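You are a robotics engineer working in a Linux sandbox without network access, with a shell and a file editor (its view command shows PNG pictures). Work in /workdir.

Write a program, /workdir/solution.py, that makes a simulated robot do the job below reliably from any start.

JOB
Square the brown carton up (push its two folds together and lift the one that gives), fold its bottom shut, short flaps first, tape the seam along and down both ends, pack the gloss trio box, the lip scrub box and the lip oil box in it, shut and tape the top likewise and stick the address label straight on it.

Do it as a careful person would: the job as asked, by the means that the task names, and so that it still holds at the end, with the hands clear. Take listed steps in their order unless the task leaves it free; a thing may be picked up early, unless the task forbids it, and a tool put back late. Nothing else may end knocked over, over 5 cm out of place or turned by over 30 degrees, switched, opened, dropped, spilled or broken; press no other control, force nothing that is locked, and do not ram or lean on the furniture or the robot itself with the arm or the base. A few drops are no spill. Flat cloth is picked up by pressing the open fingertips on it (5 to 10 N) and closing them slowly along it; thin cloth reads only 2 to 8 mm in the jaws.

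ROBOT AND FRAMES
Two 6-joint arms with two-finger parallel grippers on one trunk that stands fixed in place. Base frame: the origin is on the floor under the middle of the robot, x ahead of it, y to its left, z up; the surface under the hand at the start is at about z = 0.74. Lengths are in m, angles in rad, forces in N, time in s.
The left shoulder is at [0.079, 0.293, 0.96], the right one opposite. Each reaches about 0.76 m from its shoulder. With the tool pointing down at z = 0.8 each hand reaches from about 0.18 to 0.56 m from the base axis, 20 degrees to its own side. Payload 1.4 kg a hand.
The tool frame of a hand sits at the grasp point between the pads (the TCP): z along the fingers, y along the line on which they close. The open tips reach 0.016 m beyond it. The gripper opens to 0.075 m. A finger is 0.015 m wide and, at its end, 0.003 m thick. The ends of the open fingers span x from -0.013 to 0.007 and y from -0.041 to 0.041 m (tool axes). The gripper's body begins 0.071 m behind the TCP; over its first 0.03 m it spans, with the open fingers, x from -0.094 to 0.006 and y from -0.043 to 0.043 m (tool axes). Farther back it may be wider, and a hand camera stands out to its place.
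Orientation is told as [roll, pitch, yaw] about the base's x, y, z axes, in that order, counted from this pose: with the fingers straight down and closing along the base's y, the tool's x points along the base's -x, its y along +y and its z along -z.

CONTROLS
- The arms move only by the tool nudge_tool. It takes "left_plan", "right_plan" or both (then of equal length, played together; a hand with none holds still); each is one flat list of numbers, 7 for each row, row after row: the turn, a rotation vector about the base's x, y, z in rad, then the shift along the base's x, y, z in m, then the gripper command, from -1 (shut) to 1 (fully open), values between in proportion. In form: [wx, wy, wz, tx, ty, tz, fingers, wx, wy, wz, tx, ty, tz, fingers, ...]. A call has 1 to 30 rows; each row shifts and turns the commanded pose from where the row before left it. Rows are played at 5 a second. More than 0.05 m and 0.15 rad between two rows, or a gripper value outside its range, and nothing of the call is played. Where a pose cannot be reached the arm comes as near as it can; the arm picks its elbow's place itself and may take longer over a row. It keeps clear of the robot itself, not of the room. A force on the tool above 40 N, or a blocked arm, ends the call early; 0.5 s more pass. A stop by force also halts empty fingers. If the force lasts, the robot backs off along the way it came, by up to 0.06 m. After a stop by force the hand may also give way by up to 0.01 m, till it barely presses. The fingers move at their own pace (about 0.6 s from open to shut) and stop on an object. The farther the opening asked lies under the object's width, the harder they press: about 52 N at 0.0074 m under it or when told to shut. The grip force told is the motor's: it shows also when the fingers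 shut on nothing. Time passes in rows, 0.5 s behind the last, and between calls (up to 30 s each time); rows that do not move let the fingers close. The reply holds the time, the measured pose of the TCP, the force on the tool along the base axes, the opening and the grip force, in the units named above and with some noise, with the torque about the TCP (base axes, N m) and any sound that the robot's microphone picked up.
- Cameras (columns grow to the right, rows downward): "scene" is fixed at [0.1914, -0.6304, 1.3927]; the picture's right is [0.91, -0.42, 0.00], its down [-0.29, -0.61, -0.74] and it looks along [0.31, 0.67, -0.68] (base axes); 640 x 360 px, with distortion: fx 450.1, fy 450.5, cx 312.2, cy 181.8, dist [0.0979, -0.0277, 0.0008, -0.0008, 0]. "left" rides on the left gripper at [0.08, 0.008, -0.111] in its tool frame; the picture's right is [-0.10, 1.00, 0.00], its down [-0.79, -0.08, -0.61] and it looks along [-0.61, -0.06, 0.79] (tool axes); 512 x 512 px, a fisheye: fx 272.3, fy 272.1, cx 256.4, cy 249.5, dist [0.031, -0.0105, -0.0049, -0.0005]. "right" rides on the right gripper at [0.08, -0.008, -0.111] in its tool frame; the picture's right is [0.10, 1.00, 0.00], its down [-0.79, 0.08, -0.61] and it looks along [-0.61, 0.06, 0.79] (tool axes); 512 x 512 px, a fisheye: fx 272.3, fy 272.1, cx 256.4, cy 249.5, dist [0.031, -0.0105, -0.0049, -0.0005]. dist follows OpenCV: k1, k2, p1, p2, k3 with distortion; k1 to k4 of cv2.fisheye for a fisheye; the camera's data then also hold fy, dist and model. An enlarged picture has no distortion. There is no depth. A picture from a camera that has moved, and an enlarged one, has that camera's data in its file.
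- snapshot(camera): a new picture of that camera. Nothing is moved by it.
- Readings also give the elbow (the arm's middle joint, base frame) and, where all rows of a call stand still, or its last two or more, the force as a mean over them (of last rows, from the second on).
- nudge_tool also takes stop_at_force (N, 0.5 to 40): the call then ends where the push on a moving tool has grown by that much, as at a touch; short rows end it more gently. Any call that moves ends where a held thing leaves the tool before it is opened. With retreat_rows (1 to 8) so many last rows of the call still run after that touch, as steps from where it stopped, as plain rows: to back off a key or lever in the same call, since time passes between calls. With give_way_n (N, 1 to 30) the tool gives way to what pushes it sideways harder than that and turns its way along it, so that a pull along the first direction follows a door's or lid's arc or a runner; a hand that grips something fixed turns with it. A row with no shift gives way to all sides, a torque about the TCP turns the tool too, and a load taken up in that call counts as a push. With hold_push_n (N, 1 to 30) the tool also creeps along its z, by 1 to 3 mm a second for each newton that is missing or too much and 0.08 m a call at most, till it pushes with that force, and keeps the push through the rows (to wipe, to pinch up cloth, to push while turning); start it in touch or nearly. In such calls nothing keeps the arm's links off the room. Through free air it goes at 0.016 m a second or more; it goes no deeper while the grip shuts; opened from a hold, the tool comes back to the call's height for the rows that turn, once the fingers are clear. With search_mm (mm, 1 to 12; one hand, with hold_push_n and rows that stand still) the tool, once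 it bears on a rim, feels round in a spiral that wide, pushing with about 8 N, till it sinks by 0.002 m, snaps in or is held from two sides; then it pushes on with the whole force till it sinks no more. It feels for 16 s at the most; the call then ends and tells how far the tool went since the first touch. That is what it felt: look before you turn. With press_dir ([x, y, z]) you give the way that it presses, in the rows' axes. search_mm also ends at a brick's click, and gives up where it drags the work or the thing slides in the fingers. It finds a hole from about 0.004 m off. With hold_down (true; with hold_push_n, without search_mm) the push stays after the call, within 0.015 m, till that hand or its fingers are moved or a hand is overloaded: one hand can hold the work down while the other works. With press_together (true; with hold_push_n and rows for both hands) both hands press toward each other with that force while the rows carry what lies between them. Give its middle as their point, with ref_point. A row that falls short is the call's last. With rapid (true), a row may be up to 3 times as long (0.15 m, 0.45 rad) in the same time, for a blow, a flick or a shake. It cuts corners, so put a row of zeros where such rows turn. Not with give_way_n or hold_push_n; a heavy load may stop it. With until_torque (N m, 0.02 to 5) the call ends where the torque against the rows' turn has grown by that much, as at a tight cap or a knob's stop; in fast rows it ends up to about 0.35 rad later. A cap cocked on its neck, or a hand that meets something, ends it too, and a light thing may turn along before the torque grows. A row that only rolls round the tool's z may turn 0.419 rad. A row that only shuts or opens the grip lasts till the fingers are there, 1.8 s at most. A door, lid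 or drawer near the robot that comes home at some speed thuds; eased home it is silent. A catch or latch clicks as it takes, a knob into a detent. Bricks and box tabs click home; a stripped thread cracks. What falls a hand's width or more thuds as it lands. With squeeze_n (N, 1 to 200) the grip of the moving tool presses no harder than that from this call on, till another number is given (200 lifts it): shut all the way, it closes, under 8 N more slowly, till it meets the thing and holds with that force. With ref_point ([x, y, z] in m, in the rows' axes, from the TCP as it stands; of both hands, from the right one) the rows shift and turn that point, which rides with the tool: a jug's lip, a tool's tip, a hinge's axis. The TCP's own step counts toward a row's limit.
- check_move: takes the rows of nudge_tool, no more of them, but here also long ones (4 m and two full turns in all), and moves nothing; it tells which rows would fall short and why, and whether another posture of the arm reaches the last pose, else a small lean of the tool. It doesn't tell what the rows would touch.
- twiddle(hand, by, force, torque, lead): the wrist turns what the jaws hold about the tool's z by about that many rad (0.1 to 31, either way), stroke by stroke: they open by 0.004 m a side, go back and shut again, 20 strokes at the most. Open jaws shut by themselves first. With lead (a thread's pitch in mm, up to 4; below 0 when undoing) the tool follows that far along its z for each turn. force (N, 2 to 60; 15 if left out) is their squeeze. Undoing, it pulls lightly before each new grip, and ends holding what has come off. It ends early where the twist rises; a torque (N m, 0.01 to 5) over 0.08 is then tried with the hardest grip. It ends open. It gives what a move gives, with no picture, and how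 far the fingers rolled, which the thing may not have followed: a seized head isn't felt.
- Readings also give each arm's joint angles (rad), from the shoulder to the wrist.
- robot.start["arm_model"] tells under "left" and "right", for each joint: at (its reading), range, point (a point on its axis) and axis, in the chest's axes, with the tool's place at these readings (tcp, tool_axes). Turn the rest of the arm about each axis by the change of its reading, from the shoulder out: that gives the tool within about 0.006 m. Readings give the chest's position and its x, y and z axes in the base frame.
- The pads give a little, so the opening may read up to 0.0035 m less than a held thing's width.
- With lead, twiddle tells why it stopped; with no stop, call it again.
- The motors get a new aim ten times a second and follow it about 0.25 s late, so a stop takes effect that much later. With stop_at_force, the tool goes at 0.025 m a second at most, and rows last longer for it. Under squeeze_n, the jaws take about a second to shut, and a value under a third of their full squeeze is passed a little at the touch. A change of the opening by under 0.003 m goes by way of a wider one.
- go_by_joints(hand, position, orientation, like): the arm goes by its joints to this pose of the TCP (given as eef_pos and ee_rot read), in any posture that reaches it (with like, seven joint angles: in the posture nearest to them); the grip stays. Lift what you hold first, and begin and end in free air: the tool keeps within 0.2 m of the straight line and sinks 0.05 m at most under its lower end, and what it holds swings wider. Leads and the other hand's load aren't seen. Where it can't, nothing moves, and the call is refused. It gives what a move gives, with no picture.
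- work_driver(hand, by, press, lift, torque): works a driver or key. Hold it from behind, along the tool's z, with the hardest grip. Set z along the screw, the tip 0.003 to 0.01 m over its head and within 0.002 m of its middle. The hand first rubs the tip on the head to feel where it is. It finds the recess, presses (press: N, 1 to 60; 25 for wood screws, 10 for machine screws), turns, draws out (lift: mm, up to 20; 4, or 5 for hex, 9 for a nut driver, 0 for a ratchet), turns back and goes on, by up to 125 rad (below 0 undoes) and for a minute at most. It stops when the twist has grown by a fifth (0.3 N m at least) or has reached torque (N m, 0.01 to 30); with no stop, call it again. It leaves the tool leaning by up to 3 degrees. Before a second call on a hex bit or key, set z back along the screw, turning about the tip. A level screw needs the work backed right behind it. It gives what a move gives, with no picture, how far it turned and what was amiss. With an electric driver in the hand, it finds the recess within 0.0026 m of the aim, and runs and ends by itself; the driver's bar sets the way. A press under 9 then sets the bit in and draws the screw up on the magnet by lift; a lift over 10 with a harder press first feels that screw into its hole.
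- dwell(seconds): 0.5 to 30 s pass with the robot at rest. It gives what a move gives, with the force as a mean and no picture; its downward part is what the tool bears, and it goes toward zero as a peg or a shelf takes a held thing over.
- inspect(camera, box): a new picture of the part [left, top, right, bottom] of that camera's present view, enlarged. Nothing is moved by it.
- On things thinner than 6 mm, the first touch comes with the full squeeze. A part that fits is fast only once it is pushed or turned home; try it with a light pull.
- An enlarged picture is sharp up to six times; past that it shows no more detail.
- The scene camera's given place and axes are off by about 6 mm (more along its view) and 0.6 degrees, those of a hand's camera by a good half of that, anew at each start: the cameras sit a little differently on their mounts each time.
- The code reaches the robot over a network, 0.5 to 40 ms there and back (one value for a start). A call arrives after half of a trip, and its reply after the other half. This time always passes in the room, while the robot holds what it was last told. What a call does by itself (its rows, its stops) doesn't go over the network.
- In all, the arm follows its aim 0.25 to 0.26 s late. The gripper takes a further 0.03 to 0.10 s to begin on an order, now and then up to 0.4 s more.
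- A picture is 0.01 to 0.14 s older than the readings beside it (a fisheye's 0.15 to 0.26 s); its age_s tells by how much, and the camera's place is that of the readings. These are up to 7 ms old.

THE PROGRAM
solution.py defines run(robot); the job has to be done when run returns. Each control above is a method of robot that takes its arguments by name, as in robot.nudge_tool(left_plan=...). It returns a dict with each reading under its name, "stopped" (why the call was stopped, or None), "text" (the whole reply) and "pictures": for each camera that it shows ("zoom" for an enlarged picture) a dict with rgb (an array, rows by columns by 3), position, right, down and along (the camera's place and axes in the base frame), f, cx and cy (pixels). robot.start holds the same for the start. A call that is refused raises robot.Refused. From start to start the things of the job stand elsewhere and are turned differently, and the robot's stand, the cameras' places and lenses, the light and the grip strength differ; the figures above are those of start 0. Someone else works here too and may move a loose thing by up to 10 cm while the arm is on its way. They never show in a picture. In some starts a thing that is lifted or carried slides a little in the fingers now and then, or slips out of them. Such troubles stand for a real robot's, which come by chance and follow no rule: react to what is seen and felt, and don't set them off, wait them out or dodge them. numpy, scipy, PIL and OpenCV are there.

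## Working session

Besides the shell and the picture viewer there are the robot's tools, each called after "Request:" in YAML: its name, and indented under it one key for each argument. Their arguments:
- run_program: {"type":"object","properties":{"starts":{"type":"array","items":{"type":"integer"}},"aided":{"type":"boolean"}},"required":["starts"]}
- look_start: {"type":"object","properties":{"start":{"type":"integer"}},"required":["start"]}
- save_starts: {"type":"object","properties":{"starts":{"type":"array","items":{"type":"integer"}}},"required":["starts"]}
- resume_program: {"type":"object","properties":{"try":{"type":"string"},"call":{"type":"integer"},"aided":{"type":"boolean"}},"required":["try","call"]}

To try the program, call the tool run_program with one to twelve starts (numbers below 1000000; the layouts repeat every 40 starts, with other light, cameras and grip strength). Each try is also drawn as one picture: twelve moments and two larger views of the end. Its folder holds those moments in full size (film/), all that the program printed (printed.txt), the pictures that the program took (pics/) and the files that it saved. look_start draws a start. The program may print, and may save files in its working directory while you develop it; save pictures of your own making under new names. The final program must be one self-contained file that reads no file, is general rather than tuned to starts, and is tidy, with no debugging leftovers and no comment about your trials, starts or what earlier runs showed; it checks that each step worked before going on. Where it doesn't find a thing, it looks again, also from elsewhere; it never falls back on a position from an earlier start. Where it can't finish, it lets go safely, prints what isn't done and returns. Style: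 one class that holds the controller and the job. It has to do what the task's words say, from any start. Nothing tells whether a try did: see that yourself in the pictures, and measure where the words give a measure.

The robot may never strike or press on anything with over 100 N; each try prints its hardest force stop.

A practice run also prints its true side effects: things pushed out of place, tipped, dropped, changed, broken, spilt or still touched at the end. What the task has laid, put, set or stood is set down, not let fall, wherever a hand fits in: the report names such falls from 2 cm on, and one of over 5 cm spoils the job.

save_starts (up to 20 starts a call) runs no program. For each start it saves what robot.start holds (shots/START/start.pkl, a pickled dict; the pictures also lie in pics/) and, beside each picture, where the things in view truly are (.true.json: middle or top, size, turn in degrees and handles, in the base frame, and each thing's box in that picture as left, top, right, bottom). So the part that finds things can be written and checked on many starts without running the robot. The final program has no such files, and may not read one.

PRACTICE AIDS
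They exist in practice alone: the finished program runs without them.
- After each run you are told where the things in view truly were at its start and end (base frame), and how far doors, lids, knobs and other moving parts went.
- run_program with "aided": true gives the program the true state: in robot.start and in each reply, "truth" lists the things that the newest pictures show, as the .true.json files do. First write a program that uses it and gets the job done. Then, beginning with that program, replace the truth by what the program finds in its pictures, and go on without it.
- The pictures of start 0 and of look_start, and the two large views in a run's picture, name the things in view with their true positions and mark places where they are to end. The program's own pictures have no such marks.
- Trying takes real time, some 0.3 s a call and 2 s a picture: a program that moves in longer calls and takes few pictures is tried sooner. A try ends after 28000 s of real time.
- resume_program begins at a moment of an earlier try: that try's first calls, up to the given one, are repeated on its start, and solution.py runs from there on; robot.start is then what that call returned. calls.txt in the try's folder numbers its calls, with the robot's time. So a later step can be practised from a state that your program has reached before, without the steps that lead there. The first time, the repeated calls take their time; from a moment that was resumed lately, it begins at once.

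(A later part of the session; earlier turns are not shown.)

```bash
cd /workdir; cat src/ba_vision.py src/bb_things.py
```

```text
# ---------------------------------------------------------------- seeing

Camera = namedtuple('Camera', 'p R lens')
# A hand camera's picture (logarithmic colours, nan where the robot hides the scene) and its arm's joint readings.
View = namedtuple('View', 'hand q mount image')
# Points along edges, the stretch that each stands for, the way to the edge's bright side, and its kind.
Edges = namedtuple('Edges', 'points steps sides kinds')
# Fitted parameters and cameras, the information on both, and for each view how much edge each point lies on.
Fit = namedtuple('Fit', 'x cameras information support')
STEP, LINE, ANY = range(3)
GAZE = frame_zx(vec(-.3, 0, 1), EX)
WOBBLE = np.repeat([.002, .35 * DEG], 3)
ERROR_SPREADS = np.r_[vec(1, 1, 1, 2.5, 2, 2.5) * DEG, .003, .003, .004, [.35 * DEG] * 3, .009, .007, .004, [.7 * DEG] * 3]
# Brightness, red over green and green over blue against the table's wood, and the spread of brightness and hue.
COLOURS = {'wood': (0, 0, 0, .4, .04), 'card': (-.35, .07, .07, .4, .04), 'tape': (-.32, .23, .32, .6, .11),
           'pink': (-.15, .23, -.34, .5, .11), 'green': (-.17, -.33, -.08, .5, .1), 'yellow': (-.15, 0, .42, .5, .12),
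           'red': (-.46, .72, -.13, .6, .2), 'white': (.2, -.13, -.22, .35, .07), 'black': (-.9, -.15, -.26, .6, .12)}


def project(camera, points):
    fx, fy, cx, cy, *dist = camera.lens
    x, y, z = np.moveaxis((points - camera.p) @ camera.R, -1, 0)
    r = np.hypot(x, y) + 1e-12
    angle = np.arctan2(r, z)
    scale = angle * np.polyval([*dist[::-1], 1], np.minimum(angle ** 2, 1.5)) / r
    return np.stack([cx + fx * x * scale, cy + fy * y * scale], -1)


def wobbled(camera, x):
    return camera._replace(p=camera.p + camera.R @ x[:3], R=camera.R @ turn(x[3:]))


def carried(mount, p, R):
    return mount._replace(p=p + R @ mount.p, R=R @ mount.R)


def arm_of(hand, error):
    return Arm(ARMS[hand].root + error[12:15], turn(error[15:]))


def camera_of(view, error):
    """The camera of a view, given the errors of the joints' zeros, of the camera's mount and of the arm's mount."""
    return wobbled(carried(view.mount, *forward(arm_of(view.hand, error), view.q + error[:6])[:2]), error[6:12])


def colours(image, pixels):
    flat = pixels.reshape(len(pixels), -1, 2).astype(np.float32)
    found = cv2.remap(image, flat[..., 0], flat[..., 1], cv2.INTER_LINEAR, borderValue=(np.nan,) * 3)
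    return found.reshape(*pixels.shape[:-1], 3)


def tints(values):
    return values @ np.array([[1 / 3, 1, 0], [1 / 3, -1, 1], [1 / 3, 0, -1]], np.float32)


def likeness(tint, colour):
    *mean, light, hue = COLOURS[colour]
    miss = (tint - mean) / (light, hue, hue)
    return np.exp(-dot(miss, miss) / 2)


def gaze_at(target, direction, distance, up):
    """The waypoint from which a hand's camera has the target in the clear part of its picture."""
    R = frame_zx(direction, up) @ GAZE.T
    return Way(target - unit(direction) * distance - R @ LENS, R, 1)


def blind_spots(mount, grip, size):
    """The pixels that show the hand itself or lie outside the lens."""
    finger = np.array([[.008, -.002, .019], [-.008, -.002, .019], [.008, .006, .019], [.008, -.002, -.07],
                       [-.055, -.002, -.04], [.008, .012, -.03], [.01, .03, -.06], [-.05, .03, -.06]])
    finger = finger + EY * .01875 * (grip + 1)
    body = np.array([[x, y, z] for x in (-.09, .01) for y in (-.048, .048) for z in (-.062, -.09, -.2)])
    rows, columns = np.indices(size)
    mask = (np.hypot(columns - mount.lens[2], rows - mount.lens[3]) > 290).astype(np.uint8)
    for part in (finger, finger * vec(1, -1, 1), body):
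        between = np.linspace(part[:, None], part[None], 5).reshape(-1, 3)
        cv2.fillConvexPoly(mask, cv2.convexHull(project(mount, between).astype(np.int32)), 1)
    return mask


def hidden(eye, points, solids):
    """Whether a box stands between the eye and each point."""
    rays, found = points - eye, np.zeros(points.shape[:-1], bool)
    for box in solids:
        start, way, half = (eye - box.c) @ box.R, rays @ box.R + 1e-12, box.half - .0006
        near, far = (-np.sign(way) * half - start) / way, (np.sign(way) * half - start) / way
        enter, leave = reduce(np.maximum, near.T).T, reduce(np.minimum, far.T).T
        found |= (enter < np.minimum(leave, 1)) & (leave > 0)
    return found


def square_grid(reach, cell):
    steps = np.arange(-reach, reach + 1) * cell
    return np.stack(np.meshgrid(steps, steps, 0, indexing='ij'), -1)[:, :, 0]


def best_match(charts, cell, marks, yaws, allowed):
    """Score, cell and yaw at which the marks, coloured rectangles, stand out best in their charts."""
    best = (-9, 0, 0)
    for yaw in yaws:
        score = allowed - 1.
        for chart, (_, middle, half, framed) in zip(charts, marks):
            around = square_grid(int((length(np.abs(middle[:2]) + half) * 1.1 + .02) / cell), cell) @ yawed(yaw) - middle
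            gap = np.maximum(np.abs(around[..., 0]) - half[0], np.abs(around[..., 1]) - half[1])
            inside, band = gap < 0, (gap > 0) & (gap < .012 + .1 * min(half))
            weights = (inside / inside.sum() - framed * band / band.sum()) / len(marks)
            score = score + cv2.filter2D(chart, -1, weights.astype(np.float32), borderType=cv2.BORDER_CONSTANT)
        best = max(best, (score.max(), score.argmax(), yaw))
    return best


def edge(a, b, side=EZ, kind=ANY, gap=.012):
    count = max(int(length(b - a) / gap + .5 + 1e-6), 1)
    same = np.ones((count, 1))
    return Edges(a + (b - a) * (np.arange(count)[:, None] + .5) / count, same * (b - a) / count, same * side,
                 np.full(count, kind))


def circle(centre, radius, count):
    out = heading(np.linspace(0, 360, count, endpoint=False)[:, None])
    return Edges(centre + out * radius, np.cross(EZ, out) * radius * 4 / count, out, np.full(count, ANY))


def joined(edges):
    return Edges(*map(np.concatenate, zip(*edges)))


def placed(edges, c, R):
    return Edges(c + edges.points @ R.T, edges.steps @ R.T, edges.sides @ R.T, edges.kinds)


def moved(box, c, R):
    return Box(c + R @ box.c, R @ box.R, box.half)


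@cache
def block_edges(half, gap):
    axes = np.diag(half)
    return joined([edge(a * axes[i - 1] + b * axes[i - 2] - axes[i], a * axes[i - 1] + b * axes[i - 2] + axes[i], gap=gap)
                   for i in range(3) if half[i] > .004 for a in (-1, 1) for b in (-1, 1)])


def edges_of(boxes, gap=.012):
    return joined([placed(block_edges(tuple(box.half), gap), box.c, box.R) for box in boxes])


def trace(camera, edges):
    """Where the edges' points lie in the picture, their stretch, and the direction to their bright side."""
    pixels = project(camera, edges.points)
    along = project(camera, edges.points + edges.steps) - pixels
    across = unit(along[:, ::-1] * vec(1, -1))
    flip = dot(project(camera, edges.points + edges.sides * .002) - pixels, across) < 0
    return pixels, along, np.where(flip[:, None], -across, across)


def edge_profiles(image, pixels, along, across, kinds, reach):
    """How much edge there is beside each point, every half pixel, and whether the point is in the picture."""
    offsets = np.arange(-reach - 4, reach + 4.1, .5)[:, None, None]
    spread = np.linspace(-.4, .4, 5)[:, None]
    values = colours(image, pixels[:, None, None] + across[:, None, None] * offsets + along[:, None, None] * spread).mean(2)
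    slope = gaussian_filter1d(values, 1.6, 1, order=1, truncate=3) * 4
    valley = gaussian_filter1d(values.mean(2), 2.2, 1, order=2, truncate=3) * 24
    strength = np.choose(kinds[:, None], [slope.mean(2), valley, length(slope) * .7])
    strength = np.maximum(np.nan_to_num(strength[:, 8:-8]), 0)
    return strength / (strength + .1), np.isfinite(values[:, len(offsets) // 2, 0])


def climb(J, x, profiles, blur, rng):
    """The change of the parameters x, in units of their spread, that puts most edge under the points."""
    middle, rows, best = profiles.shape[1] // 2, np.arange(len(profiles)), np.zeros(len(x))
    covariance = np.linalg.inv(J.T @ J / len(J) / (3 * blur) ** 2 + np.eye(len(x)))
    for b in np.geomspace(blur, max(blur / 4, .5), 6):
        soft = gaussian_filter1d(maximum_filter1d(profiles, int(b * 2) * 2 + 1, 1), b * 1.4, 1)
        soft[:, [0, -1]] = 0
        tries = best + rng.normal(size=(1000, len(x))) @ np.linalg.cholesky(covariance).T
        score = soft[rows, np.clip(np.rint(tries @ J.T * 2).astype(int) + middle, 0, 2 * middle)].mean(1)
        elite = tries[np.argsort(.002 * ((x + tries) ** 2).sum(1) - score)[:40]]
        best = elite[:12].mean(0)
        covariance = (elite - best).T @ (elite - best) / 30 + np.eye(len(x)) * 1e-6
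    return best


def snuggle(J, x, profiles):
    """The change of x that puts the points on the nearest edges, its information, and how much edge they have."""
    offsets, rows = (np.arange(profiles.shape[1]) - profiles.shape[1] // 2) / 2, np.arange(len(profiles))
    peak = (profiles * np.exp(-offsets ** 2 / 18))[:, 1:-1].argmax(1) + 1
    before, top, after = (profiles[rows, peak + k] for k in (-1, 0, 1))
    miss = offsets[peak] + .25 * np.clip((after - before) / (2 * top - before - after + 1e-6), -1, 1)
    change = np.zeros(len(x))
    for _ in range(6):
        weight = top / (1 + ((miss - J @ change) / .8) ** 2)
        information = J.T @ (J * weight[:, None])
        change = np.linalg.solve(information + np.eye(len(x)), J.T @ (weight * miss) - x)
    return change, information, weight


def cut_out(image, wood, names):
    """The picture with an even bright ground in place of all that has none of these colours."""
    tint = tints(cv2.blur(image, (3, 3))) - wood
    mask = np.clip(3 * sum(likeness(tint, name) for name in names) - .6, 0, 1).astype(np.float32)
    mask = cv2.morphologyEx(np.nan_to_num(mask), cv2.MORPH_CLOSE, np.ones((7, 7)))[..., None]
    return mask * image + (1 - mask) * np.float32(wood[0] + .2)


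def fit_edges(images, cameras, model, spreads, reach, rng, wobble):
    """Fits model(x, eye), which gives edges and the solids that may hide them, and the cameras to the pictures.

    Each picture comes whole, for the fine fit, and cut out, for the search.
    """
    count, scale = len(spreads), np.r_[spreads, np.tile(wobble, len(cameras))]

    def scene(x, i):
        x = x * scale
        return wobbled(cameras[i], x[count + 6 * i:][:6]), *model(x[:count], cameras[i].p)

    x = np.zeros(len(scale))
    for reach, blur in ((reach, reach / 8), (12, 1.8), (4, 0), (3, 0)):
        parts = []
        for i, image in enumerate(images):
            camera, edges, solids = scene(x, i)
            pixels, along, across = trace(camera, edges)
            profiles, seen = edge_profiles(image[blur > 0], pixels, along, across, edges.kinds, reach)
            J = np.zeros((len(pixels), len(x)))
            for k in [*range(count), *range(count + 6 * i, count + 6 * i + 6)]:
                nudged = scene(x + np.eye(len(x))[k] * .01, i)
                J[:, k] = dot(project(nudged[0], nudged[1].points) - pixels, across) * 100
            parts.append((J, profiles, seen & ~hidden(camera.p, edges.points, solids)))
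        J, profiles, seen = map(np.concatenate, zip(*parts))
        J, profiles, support = J[seen], profiles[seen], np.full(len(seen), np.nan)
        if len(J) < 10:
            return Fit(x[:count], cameras, None, np.zeros(1))
        if blur:
            x = x + climb(J, x, profiles, blur, rng)
        else:
            change, information, support[seen] = snuggle(J, x, profiles)
            x = x + change
    return Fit((x * scale)[:count], [scene(x, i)[0] for i in range(len(cameras))],
               information / np.outer(scale, scale), support)


# ---------------------------------------------------------------- the things

# Half the size of a thing that stands on the table, its colours, its coloured rectangles, the turns at which it is sought,
# and a function that gives its edges and solids for an eye; all in its own frame.
Thing = namedtuple('Thing', 'half colours marks turns shape')
# A level rectangle of one colour; a framed one has another colour all round it.
Mark = namedtuple('Mark', 'colour middle half framed', defaults=(True,))


def block(centre, half):
    return Box(vec(*centre), np.eye(3), vec(*half))


def flat_shape(eye):
    """Edges and creases of the flat carton; x runs from the fold under its upper short wall to the other fold."""
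    def at(x, y):
        return vec(x, y, min((x + .19) / .16, 1) * .0056)

    edges = [edge(at(.19, -.048), at(.19, .048), EX, STEP), edge(at(-.03, -.045), at(-.03, .045), EX, LINE)]
    for k in (1, -1):
        edges += [edge(at(.188, k * .052), at(.188, k * .128), EX, STEP),
                  edge(at(-.187, k * .0465), at(-.033, k * .0465), EY, LINE),
                  edge(at(-.027, k * .05), at(.187, k * .05), EY, LINE),
                  edge(at(-.03, k * .055), at(-.03, k * .125), EX, LINE)]
        facing = (eye[1] * k - .13) / eye[2]
        if facing < 0:
            edges += [edge(at(-.027, k * .13), at(.187, k * .13), EY * k, STEP),
                      edge(at(-.187, k * .1265), at(-.033, k * .1265), EY * k, STEP)]
        else:
            edges += [edge(vec(-.187, k * .13, -.007), vec(.027, k * .13, -.007), EY * k, STEP)]
        if facing > .3:
            edges += [edge(at(-.027, k * .13), at(.187, k * .13), -EY * k, STEP)]
    height = -.007 * (eye[0] < -.19)
    return joined(edges + [edge(vec(-.189, -.125, height), vec(-.189, .125, height), -EX, STEP)]), []


def plain_box(colour, *half):
    box = block((0, 0, 0), half)
    return Thing(box.half, [colour], [Mark(colour, (0, 0, z), half[:2]) for z in (half[2], -half[2])],
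                 np.arange(-90, 90, 9) * (.5 if half[0] == half[1] else 1), lambda eye: (edges_of([box], .007), [box]))


ROLLER, ROLL, GUN_WEIGHT = vec(.141, -.05, 0), vec(.036, .009, 0), 4.5
HANDLE = block((-.0915, -.017, 0), (.0615, .0105, .017))
GUN_EDGES = joined([circle(ROLL + EZ * .024, .052, 40), circle(ROLL + EZ * .0243, .036, 32),
                    circle(ROLL + EZ * .028, .0134, 12), circle(ROLLER + EZ * .025, .012, 12), edges_of([HANDLE], .009)])
GUN_BALLS = np.array([[x, -.017, 0, .019] for x in (-.14, -.11, -.08, -.05)]
                     + [[*(ROLL + heading(a) * .026), .032] for a in range(0, 360, 60)]
                     + [[x, y, z, .012] for x, y in ((.141, -.05), (.118, -.034), (.1, -.02)) for z in (-.018, .018)])
LABEL = block((0, -.026, .0375), (.038, .057, .0002))
FEEDER = block((0, .004, 0), (.06, .055, .037))
BOXES = ('gloss trio box', 'lip scrub box', 'lip oil box')
THINGS = {
    'flat carton': Thing(vec(.19, .13, .007), ['card'], [Mark('card', (0, 0, 0), (.19, .13))], range(-88, 90, 4), flat_shape),
    'gloss trio box': plain_box('pink', .0525, .025, .013),
    'lip oil box': plain_box('yellow', .0475, .016, .016),
    'lip scrub box': plain_box('green', .026, .026, .02),
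    'tape gun': Thing(vec(.154, .063, .029), ['red', 'tape', 'black'],
                      [Mark('red', (.036, .009, .026), (.034, .034)), Mark('red', (-.09, -.017, .015), (.06, .012))],
                      range(-180, 180, 6), lambda eye: (GUN_EDGES, [HANDLE, block(ROLL, (.04, .04, .022))])),
    'label feeder': Thing(vec(.06, .085, .038), ['white', 'black'],
                          [Mark('white', LABEL.c, LABEL.half[:2]), Mark('black', (0, .045, .037), (.055, .011), False)]
                          + [Mark('black', (x, 0, .037), (.009, .05), False) for x in (-.05, .05)],
                          range(-90, 90, 6), lambda eye: (edges_of([LABEL, FEEDER], .009), [LABEL, FEEDER])),
    'label': plain_box('white', .057, .038, .0002),
    'table': Thing(vec(.36, .6, 0), [], [Mark('wood', (0, 0, 0), (.36, .6), False)], range(-60, 60, 2), None),
    'leaflet': Thing(vec(.21, .03, 0), [], [Mark('white', (0, .03, 0), (.21, .03)), Mark('wood', (0, -.015, 0), (.21, .015), False)],
                     range(-21, 22, 3), None)}

# The set-up carton: the middle of its walls; its axes, along its long walls, across them and along the tube; how far
# it is off square; and the angles of the two short and the two long flaps, at the upper and at the lower end.
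Carton = namedtuple('Carton', 'c R skew flaps')
BOARD, FLAP, TOP = .0035, .08, .0535
# The angles of an end's flaps at the stages of shutting it.
STAGES = OPEN, *_ = (0, 0, 0, 0), (50, 50, 0, 0), (86, 86, 0, 0), (88, 88, 52, 52), (90, 90, 90, 90)


def panels(carton):
    """The carton's walls and flaps, by name."""
    (u, f, w), found = carton.R.T, {}
    across, square = mix(f, u, carton.skew), mix(u, -f, carton.skew)
    for i, (middle, inward) in enumerate(((u * .11, -square), (u * -.11, square), (across * .08, -f), (across * -.08, f))):
        kind, width, height = ('short', .08, .0465) if i < 2 else ('long', .11, .05)
        side = np.cross(w, inward)
        found[f'carton wall {i}'] = Box(carton.c + middle - inward * BOARD / 2, np.stack([inward, side, w], 1),
                                        vec(BOARD / 2, width + .002, height))
        for end, out, angle in zip(('upper', 'lower'), (w, -w), carton.flaps[:, i]):
            along, face = mix(out, inward, angle), mix(inward, -out, angle)
            found[f'carton {end} {kind} flap {i}'] = Box(
                carton.c + middle + out * height + along * FLAP / 2 - face * BOARD / 2,
                np.stack([face, side, along], 1), vec(BOARD / 2, width - .002, FLAP / 2))
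    return found


def settled(carton):
    """The carton, set down on the table."""
    lowest = min(box.c[2] - np.abs(box.R[2]) @ box.half for box in panels(carton).values())
    return carton._replace(c=carton.c + EZ * (TABLE - lowest))


def lying(flat, skew):
    """The tube that the flat carton makes when its lower wall stays in place."""
    u, w, _ = flat.R.T
    return settled(Carton(flat.c - u * .08 * (1 + sin(skew)), np.c_[u, -EZ, w], skew, np.zeros((2, 4))))


def faced_up(carton):
    """A standing carton with the end that is on top as its upper end and its long axis pointing to the right."""
    c, R, skew, flaps = carton
    if R[2, 2] < -.5:
        R, skew, flaps = R * vec(1, -1, -1), -skew, flaps[::-1, [0, 1, 3, 2]]
    if R[2, 2] > .5 and R[:, 0] @ heading(-60) < 0:
        R, flaps = R * vec(-1, -1, 1), flaps[:, [1, 0, 3, 2]]
    return Carton(c, R, skew, flaps)


def on(box, grasp, lift=0, force=None):
    """The waypoint for a grasp that is given in the frame of the box."""
    return Way(box.c + box.R @ grasp.p + EZ * lift, box.R @ grasp.R, grasp.grip, force)


def between(a, b, share):
    """The box that is part of the way from a to b."""
    return Box(a.c + (b.c - a.c) * share, turn(turn_of(b.R @ a.R.T) * share) @ a.R, a.half)


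def apart(a, b):
    """How far the farthest corner of a box lies from where it was."""
    return length(corners(a) - corners(b)).max()


def finger_on(h, box, hold, lift=0, force=None):
    """Shut fingers on a point of the box, leaning away from their arm's root and rolled as the hold tells."""
    point, lean, roll = hold
    p = box.c + box.R @ point
    out = unit(at_height(p - ARMS[h].root, 0))
    return poke(p + EZ * lift, frame_zx(mix(-EZ, out, lean), -out) @ yawed(roll), -EZ, force)


def holds_at(points):
    return [(point, lean, roll) for point in points for lean in (10, 25, 38, 48, -12, -28) for roll in (0, 45, -45, 90, -90)]


def balls_of(name):
    """The balls that cover a thing that is carried, in its own frame."""
    return GUN_BALLS if name == 'tape gun' else np.c_[corners(block((0, 0, 0), THINGS[name].half - .008)), [.008] * 8]


def symmetries(name):
    """The turns that leave a small box as it was."""
    return range(0, 360, 90 if THINGS[name].half[0] == THINGS[name].half[1] else 180)


def grasps_on(name, leans):
    """The ways to take a small box across its width, in its own frame."""
    half = THINGS[name].half
    return [Way(EZ * max(.024 - half[2], half[2] - .004), frame_zy(mix(-EZ, heading(yaw), lean), heading(yaw + 90)), 1)
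            for lean in leans for yaw in symmetries(name)]


def gun_grasps(side):
    """The ways to take the gun's handle: with the hand's camera toward the nose (-1) or away from it (1)."""
    return [Way(vec(-.045, -.017, -.004), frame_zy(mix(-EZ, EX, lean), EY * side), .6)
            for lean in ((15, 20, 10) if side < 0 else (0, 10, 20, 30, -10, 40))]


# Balls that cover the flat carton, and these with the room that squaring it up takes.
FLAT_BALLS = np.array([[x, y, 0, .06] for x in np.linspace(-.15, .15, 5) for y in (-.09, 0, .09)])
SQUARING_BALLS = np.vstack([FLAT_BALLS, [[-.22, y, 0, .07] for y in (-.07, .07)], [[-.28, .045, .04, .07], [.2, 0, 0, .07]]])
ACROSS, ASLANT = -90, -32
# Where a kind of work is best done: a place or that of other work, the carton's yaw, balls that cover the room that it takes,
# the least distance from the table's edge, and the greatest from the left arm's root.
Work = namedtuple('Work', 'wish yaw balls margin reach')
WORK = {'squaring': Work((.41, -.14), ACROSS, SQUARING_BALLS, .11, 1),
        'short flaps': Work((.39, -.01), ACROSS, np.array([[0, 0, 0, .17]]), .095, 1),
        'long flaps': Work((.42, -.04), ASLANT, np.array([[0, 0, 0, .19]]), .13, 1),
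        'packing': Work('short flaps', ACROSS, np.array([[x, y, 0, .06] for x in (-.075, .075) for y in (-.045, .045)]), .085, .445)}
# Where the left hand works most easily.
HANDY = vec(.35, .26, TABLE)
# The leans of the hand that packs a box, and of the hand that only moves it.
UPRIGHT = (0, 4, -4)
LEANING = UPRIGHT + (15, -15, 25, -25, 35, -35, 45, -45)
# Where each box lies in the carton: across it, and over its floor.
STOWAGE = {'gloss trio box': (-.028, 0), 'lip scrub box': (-.034, .026), 'lip oil box': (.034, 0)}
# Azimuth and pitch of the pictures that give the overview.
GLANCES = {'left': ((-40, 3), (-45, 44), (0, 14), (-10, 44)), 'right': ((-35, 8), (-25, 42), (20, 34), (45, 5))}
FURTHER_GLANCES = {'left': ((-70, 25), (-25, 25), (15, 0)), 'right': ((-5, 15), (50, 25), (75, 0))}
```

```bash
cd /workdir; cat src/z_dev.py
```

```text
# ================================================================ development shim (not in the final program)
import builtins, pickle, sys, os, glob, time, traceback
np.set_printoptions(precision=4, suppress=True, linewidth=200)
LOG = None
def log(*a):
    builtins.print(*a, file=LOG, flush=True)
def I(x): return ','.join(str(int(round(v))) if np.isfinite(v) else 'nan' for v in np.ravel(x))
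def plain(x):
    if isinstance(x, tuple) and hasattr(x, '_fields'): return {'__nt': type(x).__name__, 'v': [plain(v) for v in x]}
    if isinstance(x, dict): return {k: plain(v) for k, v in x.items()}
    if isinstance(x, (list, tuple)): return type(x)(plain(v) for v in x)
    return x
def unplain(x):
    if isinstance(x, dict) and '__nt' in x: return globals()[x['__nt']](*[unplain(v) for v in x['v']])
    if isinstance(x, dict): return {k: unplain(v) for k, v in x.items()}
    if isinstance(x, (list, tuple)): return type(x)(unplain(v) for v in x)
    return x
def caller(n=1):
    f = sys._getframe(2); names = []
    while f and len(names) < n:
        if f.f_code.co_name not in ('play', 'move', 'go', 'snap', 'view_of', 'attempt', '<lambda>', '<listcomp>', 'look', 'glance', 'jaws', 'choose', 'choose_pair'): names.append(f'{f.f_code.co_name}:{f.f_lineno}')
        f = f.f_back
    return '<'.join(names)
def flat_true(T):
    a = []; b = []
    for k, p in (('', (0, 0)), (' left wall', (-.03, 0)), (' back wall', (.16, 0)), (' right wall', (.19, 0)), (' back top flap', (.16, .0905)), (' back bottom flap', (.16, -.0905)), (' front top flap', (0, .0905)), (' front bottom flap', (0, -.0905)), (' left top flap', (-.03, .087)), (' left bottom flap', (-.03, -.087)), (' right top flap', (.19, .087)), (' right bottom flap', (.19, -.087))):
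        if 'brown carton' + k in T: a.append(complex(*p)); b.append(complex(*T['brown carton' + k]['centre'][:2]))
    if len(a) < 3: return None
    a = np.array(a); b = np.array(b); r = ((b - b.mean()) * np.conj(a - a.mean())).sum(); r /= abs(r); c = b.mean() - r * (a.mean() - .08)
    return Box(vec(c.real, c.imag, TABLE + .007), yawed(np.angle(r) / DEG), THINGS['flat carton'].half)
SIDES = ('right', 'left', 'front', 'back')
def tube_true(T, old):
    """the true carton in its own frame (z toward the top); angles that are not listed stay as in old"""
    flaps = old.flaps.copy() if old else np.zeros((2, 4)); skew = old.skew if old else 0
    for e, end in enumerate(('top', 'bottom')):
        for i, side in enumerate(SIDES):
            if f'brown carton {side} {end} flap' in T: flaps[e, i] = T[f'brown carton {side} {end} flap']['now']
    for side, k in (('left', 1), ('right', 1), ('back', -1)):
        if f'brown carton {side} wall' in T: skew = k * (T[f'brown carton {side} wall']['now'] - 90)
    P = panels(Carton(0 * EZ, np.eye(3), skew, flaps)); a = []; b = []
    for i, side in enumerate(SIDES):
        kind = 'short' if i < 2 else 'long'
        for mine, name in ((f'carton wall {i}', f'brown carton {side} wall' if side != 'front' else 'brown carton'), (f'carton upper {kind} flap {i}', f'brown carton {side} top flap'), (f'carton lower {kind} flap {i}', f'brown carton {side} bottom flap')):
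            if name in T: a.append(P[mine].c); b.append(T[name]['centre'])
    if len(a) < 4: return None
    a = np.array(a); b = np.array(b); R = Rotation.align_vectors(b - b.mean(0), a - a.mean(0))[0].as_matrix()
    return Carton(b.mean(0) - R @ a.mean(0), R, skew, flaps)
def like(t, mine):
    """the true carton, with its axes named as in mine"""
    c, R, skew, flaps = t
    if R[:, 2] @ mine.R[:, 2] < 0: R, skew, flaps = R * vec(1, -1, -1), -skew, flaps[::-1, [0, 1, 3, 2]]
    if R[:, 0] @ mine.R[:, 0] < 0: R, flaps = R * vec(-1, -1, 1), flaps[:, [1, 0, 3, 2]]
    return Carton(c, R, skew, flaps)
class Spy:
    def __init__(s, robot): s.r, s.n, s.truth, s.start, s.Refused = robot, 0, {}, robot.start, robot.Refused; s.take(robot.start)
    def take(s, reply):
        s.fresh = {t['name']: t for t in reply.get('truth') or []}; s.truth.update(s.fresh)
        return reply
    def __getattr__(s, name):
        def call(**k):
            s.n += 1
            return s.take(getattr(s.r, name)(**k))
        return call
class Dev(Packer):
    USE_TRUTH = True
    def __init__(s, robot):
        super().__init__(Spy(robot)); s.pics = 0; s.frame = (0 * EZ, np.eye(3)); s.true_tube = None; s.first = 0; s.last_step = 99; s.seen = {}; s.sups = []
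    def view_of(s, h):
        v = super().view_of(h); s.pics += 1; name = f'{s.pics:03d}_{h[0]}'; s.seen.update(s.robot.fresh)
        cv2.imwrite(name + '.png', s.reading['pictures'][h]['rgb'][:, :, ::-1])
        pickle.dump(plain(dict(view=v._replace(image=None), blind=np.packbits(np.isnan(v.image[..., 0])), truth=s.robot.truth, fresh=s.robot.fresh, state=s.state(), where=caller(3))), open(name + '.pkl', 'wb'))
        return v
    def state(s): return {k: v for k, v in s.__dict__.items() if k not in ('robot', 'reading', 'rng', 'seen', 'first', 'last_step')}
    def mine(s, x): return x._replace(c=s.frame[0] + s.frame[1] @ x.c, R=s.frame[1] @ x.R)
    def true_box(s, name, T):
        if name == 'flat carton': b = flat_true(T); return b and s.mine(b)
        t = T.get(name.replace('tape', 'red tape'))
        if name == 'label feeder':
            t = T.get('address label')
            return t and s.mine(Box(vec(*t['centre']) - yawed(t['yaw']) @ LABEL.c, yawed(t['yaw']), THINGS[name].half))
        return t and s.mine(Box(vec(*t['centre']), yawed(t['yaw']), THINGS[name].half))
    def miss(s, name, T):
        t, b = s.true_box(name, T), s.room[name]
        if not t: return '?'
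        return f"{I((b.c - t.c)[:2] * 1e3)} {wrap(yaw_of(b.R[:, 0]) - yaw_of(t.R[:, 0]), 90 if 'scrub' in name else 180 if 'box' in name else 360):.1f}"
    def calibrate(s, views, anew):
        miss = super().calibrate(views, anew); t = flat_true(s.robot.truth); b = s.room['flat carton']
        if t: R = b.R @ t.R.T; s.frame = (b.c - R @ t.c, R); log('cal', len(views), I(miss), 'frame', I((b.c - t.c) * 1e3), round(yaw_of(R[:, 0]), 1))
        return miss
    def seek(s, name, views, guess, within, turns=None):
        r = super().seek(name, views, guess, within, turns); s.score = r[1]; return r
    def fit(s, *a, **k):
        r = super().fit(*a, **k); s.support = np.nanmean(r.support); return r
    def find(s, name, views):
        try: super().find(name, views)
        except Trouble:
            t = s.true_box(name, s.robot.truth); log('NOT FOUND', name)
            if not (t and s.USE_TRUTH): raise
            s.room[name] = t
        log('find', name, round(s.score, 2), s.miss(name, s.robot.truth), 'at', I(s.room[name].c[:2] * 1e3), I(yaw_of(s.room[name].R[:, 0])))
    def recognize(s, name, views):
        r = super().recognize(name, views); T = s.seen; s.seen = {}
        log(f'  #{s.pics} recognize', name, f'{s.score:.2f} {s.support:.2f} moved', r and round(r * 1e3), 'err', s.miss(name, T), 'at', I(s.room[name].c[:2] * 1e3), I(yaw_of(s.room[name].R[:, 0])), caller())
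        return r
    def look(s, h, *a, **k):
        if sys._getframe(2).f_code.co_name != 'x' and h == 'left': s.seen = {}
        return super().look(h, *a, **k)
    def fit_carton(s, *a):
        r = super().fit_carton(*a); s.sups.append(r[0]); return r
    def is_packed(s, name):
        r = super().is_packed(name); t = tube_true(s.robot.fresh, s.true_tube); T = s.robot.truth
        if t: t = like(t, s.carton._replace(R=s.frame[1].T @ s.carton.R))
        log(f'  #{s.pics} packed', r, *[f"{n.split()[1]} {I((vec(*T[n]['centre']) - t.c) @ t.R * 1e3)} {wrap(T[n]['yaw'] - yaw_of(t.R[:, 0]), 90):.0f}" for n in BOXES if t and n in s.robot.fresh])
        return r
    def show(s, c): return f"{I(c.c * 1e3)} u{I(c.R[:, 0] * 100)} skew {c.skew:.0f} flaps {I(c.flaps[0])}/{I(c.flaps[1])}"
    def see_carton(s, *a, **k):
        guess = s.carton; s.seen = {}; s.sups = []; r = super().see_carton(*a, **k); s.support = max(s.sups[-len(a[0]) - 1:] if a and len(s.sups) < 20 else s.sups); t = tube_true(s.seen, s.true_tube); c = s.carton
        if t:
            s.true_tube = t; t = like(s.mine(t), c); rot = turn_of(c.R @ t.R.T) / DEG
            log(f'  #{s.pics} carton true', s.show(t), f'| guess off {I((guess.c - t.c) * 1e3)} {I(turn_of(guess.R @ t.R.T) / DEG)} | fit {s.support:.2f}/{len(s.sups)} err', I((c.c - t.c) * 1e3), I(rot), f'{c.skew - t.skew:.0f}', I(c.flaps[0] - t.flaps[0]), caller())
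            if s.USE_TRUTH and (length(c.c - t.c) > .012 or length(rot) > 5 or abs(c.skew - t.skew) > 6 or np.abs(c.flaps[0] - t.flaps[0]).max() > 15):
                s.set_carton(t._replace(R=turn(-rot * DEG * vec(-1, -1, 0)) @ t.R if length(rot[:2]) < 5 else t.R)); log('     (truth used)')
        else: log(f'  #{s.pics} carton fit', s.show(c), f'{s.support:.2f}', caller())
        return r
    def play(s, targets):
        try: super().play(targets)
        except Trouble:
            log('STOP', caller(2), s.reading['text'][:600]); log({h: [I(t[h].q / DEG) for t in targets[::4]] for h in targets[0]}, {h: I(s.joints(h) / DEG) for h in HANDS}); raise
        ang = ' '.join(''.join(w[0] for w in k.split()[2:]) + f"={t['now']:.0f}" for k, t in s.robot.fresh.items() if 'now' in t and abs(t['now']) > 3)
        builtins.print(s.robot.n, f"t{s.reading['time_s']:.0f}", caller(2), *[f"{h[0]}:{I(s.pose(h).p * 1e3)} lag{I(s.lag(h) * 1e3)} F{I(s.reading[h + '_force'])} w{s.width(h) * 1e3:.0f} q{I(s.joints(h) / DEG)}" for h in targets[0]], ang, *re.findall('heard: .*', s.reading['text']), file=MOVES, flush=True)
    def roll_on(s, hold, along, over, pitch, *a):
        r = super().roll_on(hold, along, over, pitch, *a); at = s.gun_way(0, 0, 0).at
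        builtins.print('     roller aim', I((along * 1e3, over * 1e3, pitch)), 'at', I(vec(*r) * 1e3), 'side', I(s.lag('right', at) @ s.carton.R[:, 1] * 1e3), s.true_roller(), file=MOVES, flush=True)
        return r
    def true_roller(s):
        T = s.robot.fresh; g = T.get('red tape gun'); t = tube_true(T, s.true_tube)
        if not (g and t and g.get('handles')): return ''
        t = like(t, s.carton._replace(R=s.frame[1].T @ s.carton.R)); hd = g['handles'][0]; hd = hd['at'] if isinstance(hd, dict) and 'at' in hd else hd
        try: a = (vec(*g['centre']) - t.c) @ t.R * (-1, 1, 1); b = (vec(*hd) - t.c) @ t.R * (-1, 1, 1)
        except Exception: return str(g)
        d = a - b; ang = np.arctan2(d[2], d[0]) - np.arctan2(-.017, -.0915) - np.pi
        return f"| true gun c {I(a * 1e3)} handle {I(b * 1e3)} carton {I((s.mine(t).c - s.carton.c) @ s.carton.R * 1e3)} {I(turn_of(s.mine(t).R @ s.carton.R.T) / DEG)}"
    def bare_seam(s):
        r = super().bare_seam(); log(f'  #{s.pics} seam', ''.join('.' if x else '#' for x in r)); return r
    def steps(s): return super().steps()[s.first:s.last_step + 1]
    def mark(s, i, name):
        pickle.dump(plain(dict(state=s.state(), truth=s.robot.truth, n=s.robot.n)), open(f'step{i}.pkl', 'wb'))
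        for f in (LOG, MOVES): builtins.print(f"STEP {i} {name} call {s.robot.n} t{s.reading['time_s']:.0f} real {time.time() - T0:.0f}", file=f, flush=True)
    def attempt(s, name, step):
        i = [x[0] for x in Packer.steps(s)].index(name); s.mark(i, name)
        def logged():
            try: step()
            except Trouble as t: log('TROUBLE', t, [f'{x.name}:{x.lineno}' for x in traceback.extract_tb(t.__traceback__)[1:]]); raise
        r = super().attempt(name, logged)
        if r and i == s.last_step: s.mark(i + 1, 'next')
        return r
def run(robot):
    global LOG, MOVES, T0
    LOG = open('log.txt', 'w'); MOVES = open('moves.txt', 'w'); T0 = time.time()
    s = Dev(robot); s.last_step = LAST
    if RESUME:
        d = unplain(pickle.load(open(f'/workdir/runs/{RESUME[0]}/step{RESUME[1]}.pkl', 'rb'))); s.__dict__.update(d['state']); s.first = RESUME[1]; s.robot.n = d.get('n', 316); s.robot.truth = {**d['truth'], **s.robot.truth}
    try: s.work()
    except Exception: log(traceback.format_exc()); raise
    finally: log(f"END call {s.robot.n} t{s.reading['time_s']:.0f} real {time.time() - T0:.0f}")
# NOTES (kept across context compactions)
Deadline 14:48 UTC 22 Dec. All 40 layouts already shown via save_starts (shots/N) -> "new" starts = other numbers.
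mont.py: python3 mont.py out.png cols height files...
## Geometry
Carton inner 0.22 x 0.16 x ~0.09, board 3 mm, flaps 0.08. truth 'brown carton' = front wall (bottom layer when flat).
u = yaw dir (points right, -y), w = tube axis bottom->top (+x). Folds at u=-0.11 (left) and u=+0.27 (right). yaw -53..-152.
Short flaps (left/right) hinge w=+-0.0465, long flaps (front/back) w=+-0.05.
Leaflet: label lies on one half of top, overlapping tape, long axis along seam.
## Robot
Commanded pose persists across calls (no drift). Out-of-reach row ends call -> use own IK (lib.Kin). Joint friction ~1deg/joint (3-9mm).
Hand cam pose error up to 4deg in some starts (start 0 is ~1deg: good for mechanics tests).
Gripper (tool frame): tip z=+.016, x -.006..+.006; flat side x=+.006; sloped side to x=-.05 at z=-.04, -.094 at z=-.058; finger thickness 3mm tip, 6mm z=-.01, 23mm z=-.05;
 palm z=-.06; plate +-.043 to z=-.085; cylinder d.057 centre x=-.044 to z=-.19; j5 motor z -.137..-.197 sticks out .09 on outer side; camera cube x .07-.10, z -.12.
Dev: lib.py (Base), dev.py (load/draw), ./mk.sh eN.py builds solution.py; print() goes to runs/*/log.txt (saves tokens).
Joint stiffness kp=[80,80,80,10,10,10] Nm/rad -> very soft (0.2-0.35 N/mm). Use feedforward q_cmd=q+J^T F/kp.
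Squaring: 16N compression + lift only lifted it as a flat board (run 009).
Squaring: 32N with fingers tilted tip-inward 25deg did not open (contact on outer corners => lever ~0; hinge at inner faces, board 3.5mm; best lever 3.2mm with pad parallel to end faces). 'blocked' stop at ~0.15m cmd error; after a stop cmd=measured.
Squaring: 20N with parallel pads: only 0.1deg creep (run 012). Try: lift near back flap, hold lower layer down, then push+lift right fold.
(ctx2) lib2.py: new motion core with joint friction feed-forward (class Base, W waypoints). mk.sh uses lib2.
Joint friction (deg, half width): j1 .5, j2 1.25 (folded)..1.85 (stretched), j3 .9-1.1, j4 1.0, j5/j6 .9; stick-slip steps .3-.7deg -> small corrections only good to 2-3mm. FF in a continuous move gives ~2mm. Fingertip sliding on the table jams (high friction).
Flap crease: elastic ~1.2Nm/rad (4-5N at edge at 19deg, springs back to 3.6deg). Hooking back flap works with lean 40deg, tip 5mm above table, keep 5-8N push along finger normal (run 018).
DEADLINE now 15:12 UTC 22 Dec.
SQUARING WORKS (run 019, e7.py): closed fingers, closing dir along u; left leaning out 25deg (undercut), right leaning in 8deg (overhang); 15N, lift right fold 60mm, then 25N -> opens to 25deg (limited by fold height).
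Walls spring back ~62deg (92->30, 117->52): must over-fold to ~152. Opens at 15-20N. Base.save()/states.pkl restores my controller state on resume_program; s.mem for own data.
```

```bash
cd /workdir; grep -h "^STOP" runs/053_start*/log.txt | cut -c1-520 | head -24; cat mv.sh lg.sh fp.py rl.py rl2.py
```

```text
STOP set_down:1288<put:1292 time_s: 807.5
STOP tape:1772<logged:2083 time_s: 887.0
STOP set_down:1279<put:1292 time_s: 236.9
STOP hold_beside_seam:1712<lay_tape:1746 time_s: 739.8
STOP withdraw:1897<work:1921 time_s: 742.3
STOP withdraw:1895<work:1921 time_s: 743.8
STOP tape:1772<logged:2083 time_s: 831.5
STOP lay_tape:1762<tape:1776 time_s: 1881.1
STOP withdraw:1895<work:1921 time_s: 1886.1
STOP settle:739<fold_pair:1591 time_s: 1589.8
STOP lay_tape:1762<tape:1776 time_s: 750.9
STOP roll_on:1726<roll_on:2063 time_s: 1109.5
STOP settle:739<fold_pair:1591 time_s: 1805.2
STOP lay_tape:1762<tape:1776 time_s: 1158.5
STOP withdraw:1895<work:1921 time_s: 1163.4
STOP put:1291<withdraw:1901 time_s: 1171.8
#!/bin/sh
# mv.sh RUN STEP PATTERN [from,to] : compact moves of one step
awk -v s="$2" '/^STEP/{on=($2==s)} on' runs/$1/moves.txt | grep -E "$3" | sed -E 's/[a-z_]+:([0-9]+)<[a-z_<>]+:[0-9]+/\1/; s/ [lr]w=[0-9]*//g; s/ w0//g; s/ t[0-9]+ / /' | sed -n "${4:-1,40}p" | cut -c1-${5:-200}
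#!/bin/sh
# lg.sh RUN [from-pattern]: compact log
grep -v "^left_\|^right_\|^time\|^find\|^cal\|^lef$\|^chest\|^{'" runs/$1/log.txt | sed -n "/${2:-STEP 2}/,\$p" | grep -v "recognize.*0\.[3-9][0-9] 0\.[3-9][0-9] moved [0-9] " | sed 's/ the / /g; s/carton true //; s/flaps //; s/STEP \([0-9]*\) .* call/S\1/; s/ real.*//' | cut -c1-${3:-200}
import sys,re,glob
run=sys.argv[1]; kind=sys.argv[2]
for d in sorted(glob.glob(f'runs/{run}_start*')):
    if len(sys.argv)>3 and d.split('start')[1] not in sys.argv[3].split(','): continue
    rows=[l for l in open(d+'/moves.txt') if f'fold_{kind}_flaps' in l and 'fold_pair' in l or l.startswith('STEP')]
    out=[];last=None;step=0
    for l in rows:
        if l.startswith('STEP'): step=int(l.split()[1]); last=None; continue
        hs=re.findall(r'([lr]):(\S+) lag(\S+) F(\S+)',l)
        ang=dict(re.findall(r'(\w+)=(-?\d+)',l)); e='b' if step<8 else 't'
        ln=l.split()[2].split('<')[0]
        if len(hs)<2: continue
        import numpy as np
        v=lambda s: np.array(list(map(float,s.split(','))))
        key=(step,hs[0][0])
        if key!=last: out.append(f"\n {d[-2:]} S{step}{hs[0][0]} sh{ang.get('l'+e+'f','?')},{ang.get('r'+e+'f','?')} w{ang.get('bw','?')}:"); last=key
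        a=(ang.get('f'+e+'f','0'),ang.get('b'+e+'f','0')) if kind=='long' else (ang.get('l'+e+'f','0'),ang.get('r'+e+'f','0'))
        out.append(f" {a[0]}/{a[1]}")
    print(''.join(out),end='')
print()
import sys,re
# rl.py RUN STEP PASS first last
L=open(f'runs/{sys.argv[1]}/moves.txt').read().splitlines(); step=int(sys.argv[2]); want=int(sys.argv[3]); a,b=int(sys.argv[4]),int(sys.argv[5])
on=False;p=0;k=0
for i,l in enumerate(L):
    if l.startswith('STEP'): on=int(l.split()[1])==step
    if on and 'roller aim' in l:
        if 'aim -165' in l: p+=1;k=0
        if p==want and a<=k<b:
            m=L[i-1]; print(k,l.strip().replace('roller ','').replace('true gun ','').replace('handle','h'),'F'+re.search(r'r:\S+ lag\S+ F(\S+)',m)[1],*re.findall(r'heard: (.*)',m))
        k+=1
import sys,re,glob,numpy as np
for d in sorted(glob.glob(f'runs/{sys.argv[1]}_start*')):
    L=open(d+'/moves.txt').read().splitlines(); rows=[]
    def flush():
        if not rows: return
        def roller(l):
            m=re.search(r'c (\S+) handle (\S+)',l)
            if not m: return '?'
            c,h=[np.array(list(map(float,x.split(',')))) for x in m.groups()]; p=np.arctan2(h[2]-c[2],h[0]-c[0])+np.radians(10.5)
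            return f"{c[0]-141*np.cos(p)+50*np.sin(p):.0f},{c[2]-141*np.sin(p)-50*np.cos(p)-53.5:.0f},{np.degrees(p):.0f}"
        print(d[-2:],step,''.join('S' if 'snap' in m else 'r' if 'rip' in m else '.' for m,l in rows),*[roller(l) for m,l in rows[int(sys.argv[2]):int(sys.argv[3]) or None]])
    for i,l in enumerate(L):
        if l.startswith('STEP'): flush(); rows=[]; step=l.split()[1]
        if 'roller aim' in l:
            if 'aim -165' in l: flush(); rows=[]
            rows.append((L[i-1],l))
    flush()
```

```bash
cd /workdir; grep -h -A22 "^STOP" runs/053_start84/log.txt runs/053_start90/log.txt | grep -v "^left_\|^right_\|^{\|^  #\|^chest" | cut -c1-620 | head -40; echo ------; grep -h -i "out of reach" runs/053_start*/calls.txt runs/053_start*/printed.txt 2>/dev/null | cut -c1-700 | head
```

```text
STOP lay_tape:1762<tape:1776 time_s: 1881.1
TROUBLE a move was stopped (out of reach) ['tape:1776', 'lay_tape:1762', 'move:792', 'play:2057', 'play:767']
STOP withdraw:1895<work:1921 time_s: 1886.1
END call 866 t1910 real 2212
--
STOP lay_tape:1762<tape:1776 time_s: 750.9
TROUBLE a move was stopped (out of reach) ['tape:1776', 'lay_tape:1762', 'move:792', 'play:2057', 'play:767']
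END call 361 t780 real 1034
------
Trying to tape the bottom: a move was stopped (out of reach).
Trying to tape the bottom: a move was stopped (out of reach).
Trying to tape the top: a move was stopped (out of reach).
Trying to tape the bottom: a move was stopped (out of reach).
Trying to tape the bottom: a move was stopped (out of reach).
```

```bash
cd /workdir; python3 rl2.py 053 3 9 | cut -c1-200
```

```text
81 6 ............rr..rrrrrr....rrr..S -128,-52,74 -129,-23,71 -129,-22,70 -127,-13,72 -126,-6,72 -126,10,72
81 6 ...........rr.rrr.rrrr....rr.rS -129,-49,73 -126,-28,72 -126,-21,72 -126,-15,72 -127,-2,72 -121,7,73
81 13 ...rr......rrr.rrrrr......Sr.r -126,-42,73 -124,-26,73 -126,-16,72 -125,-11,72 -121,3,73 -122,11,73
81 13 ....r......rrrrrrrr.....S.rr.rS -126,-45,73 -127,-22,72 -126,-18,72 -124,-11,72 -116,5,73 -115,10,74
81 13 ...rr.......rrrrrrrr...S..rr.rS -125,-41,73 -126,-21,72 -125,-16,72 -125,-11,72 -120,4,73 -123,9,73
82 6 ...........r..... -129,-57,73 -125,-36,72 -126,-28,72 -126,-21,72 -126,-15,72 -123,4,72
84 6 ............rr..rrrrrr..r.r..rS -124,-54,75 -124,-27,72 -125,-17,72 -126,-13,72 -126,-3,72 -123,12,72
84 6 ...........r.r..rrrrrrr...r..rS -126,-53,74 -127,-23,71 -127,-17,71 -127,-9,71 -122,1,72 -119,6,73
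84 6 ...........r.r..rrrrrrr....r..rS -126,-49,74 -124,-23,72 -126,-15,71 -127,-9,71 -124,-7,72 -123,8,72
84 13 ...rr......rrr.rrrrr.r..rr..rS -126,-46,74 -124,-17,72 -124,-15,72 -125,-13,72 -127,-0,71 -118,7,74
87 6 ...........rr.rrrrrrrr...r.r..rS -130,-48,73 -126,-21,72 -125,-18,72 -128,-14,72 -126,-3,72 -124,11,73
87 6 ...........rr.rrrrrrrr.r..rr.rS -128,-44,73 -125,-24,72 -130,-17,71 -130,-11,71 -126,-2,72 -122,10,74
87 6 ...........rr.rrrrrrrr.r...r..rS -126,-46,73 -127,-23,72 -127,-18,72 -125,-11,72 -125,-3,73 -125,10,73
87 13 ...r........S.rrrrrr....S.r..rS -126,-38,74 -126,-16,72 -125,-13,72 -125,-6,73 -118,5,74 -121,13,74
87 13 ...r.......rr.rrrrrr....r.r..rS -124,-38,74 -126,-17,72 -128,-12,72 -126,-7,73 -115,7,74 -118,13,74
88 6 ...........rr.rrrrrrrr..r..rr.r.S -127,-49,73 -125,-31,72 -124,-24,72 -127,-15,71 -125,-4,72 -121,9,72
88 6 ...........r..rr.rrrrr....rr..rS -129,-48,72 -126,-32,72 -124,-21,72 -127,-13,71 -127,-5,71 -121,10,72
88 6 ...........r.rrrrrrrrr..r..rr.rS -126,-47,73 -126,-34,72 -128,-26,71 -128,-15,71 -126,-6,71 -118,12,73
88 13 ...r.......rrrrrrrrrrr.r..rr.r.S -126,-39,72 -125,-22,71 -126,-15,71 -126,-7,71 -120,5,72 -118,10,72
90 6 ...........r.rrrrrrrrr.r....r.rS -128,-49,73 -126,-27,72 -128,-23,71 -128,-13,71 -126,-6,72 -122,11,72
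91 6 ...........r.rrrrrrrrr...r.r....S -124,-52,74 -128,-25,71 -126,-22,71 -126,-18,72 -127,-8,72 -127,9,72
91 6 ..............r.r.rrrr..r..r...S -127,-52,73 -128,-27,71 -126,-15,71 -126,-10,71 -124,1,72 -119,8,73
91 6 ............r.r...rrrr...r.r. -128,-48,72 -129,-31,71 -126,-24,72 -124,-16,72 -127,-9,72 -122,11,73
91 6 ............rrr.rrrrrr....S... -131,-47,71 -125,-27,72 -128,-21,71 -128,-12,71 -126,-0,72 -121,10,72
91 13 ............rr.rrrrrrr...rr..rS -124,-48,73 -124,-22,71 -125,-20,71 -127,-18,71 -128,-7,70 -121,8,72
91 13 ...........rr..rrrrrrr...r..rS -125,-47,73 -126,-25,71 -124,-23,72 -125,-14,72 -125,-6,72 -124,8,72
91 13 ...........rr.rrrrrrrr....r..rS -127,-47,72 -125,-24,71 -124,-22,72 -125,-15,72 -125,-5,72 -122,7,72
94 6 ...........r.r..r.rrrrr.....r.r.S -126,-52,73 -124,-24,72 -126,-21,71 -127,-11,71 -124,-1,72 -124,7,72
```

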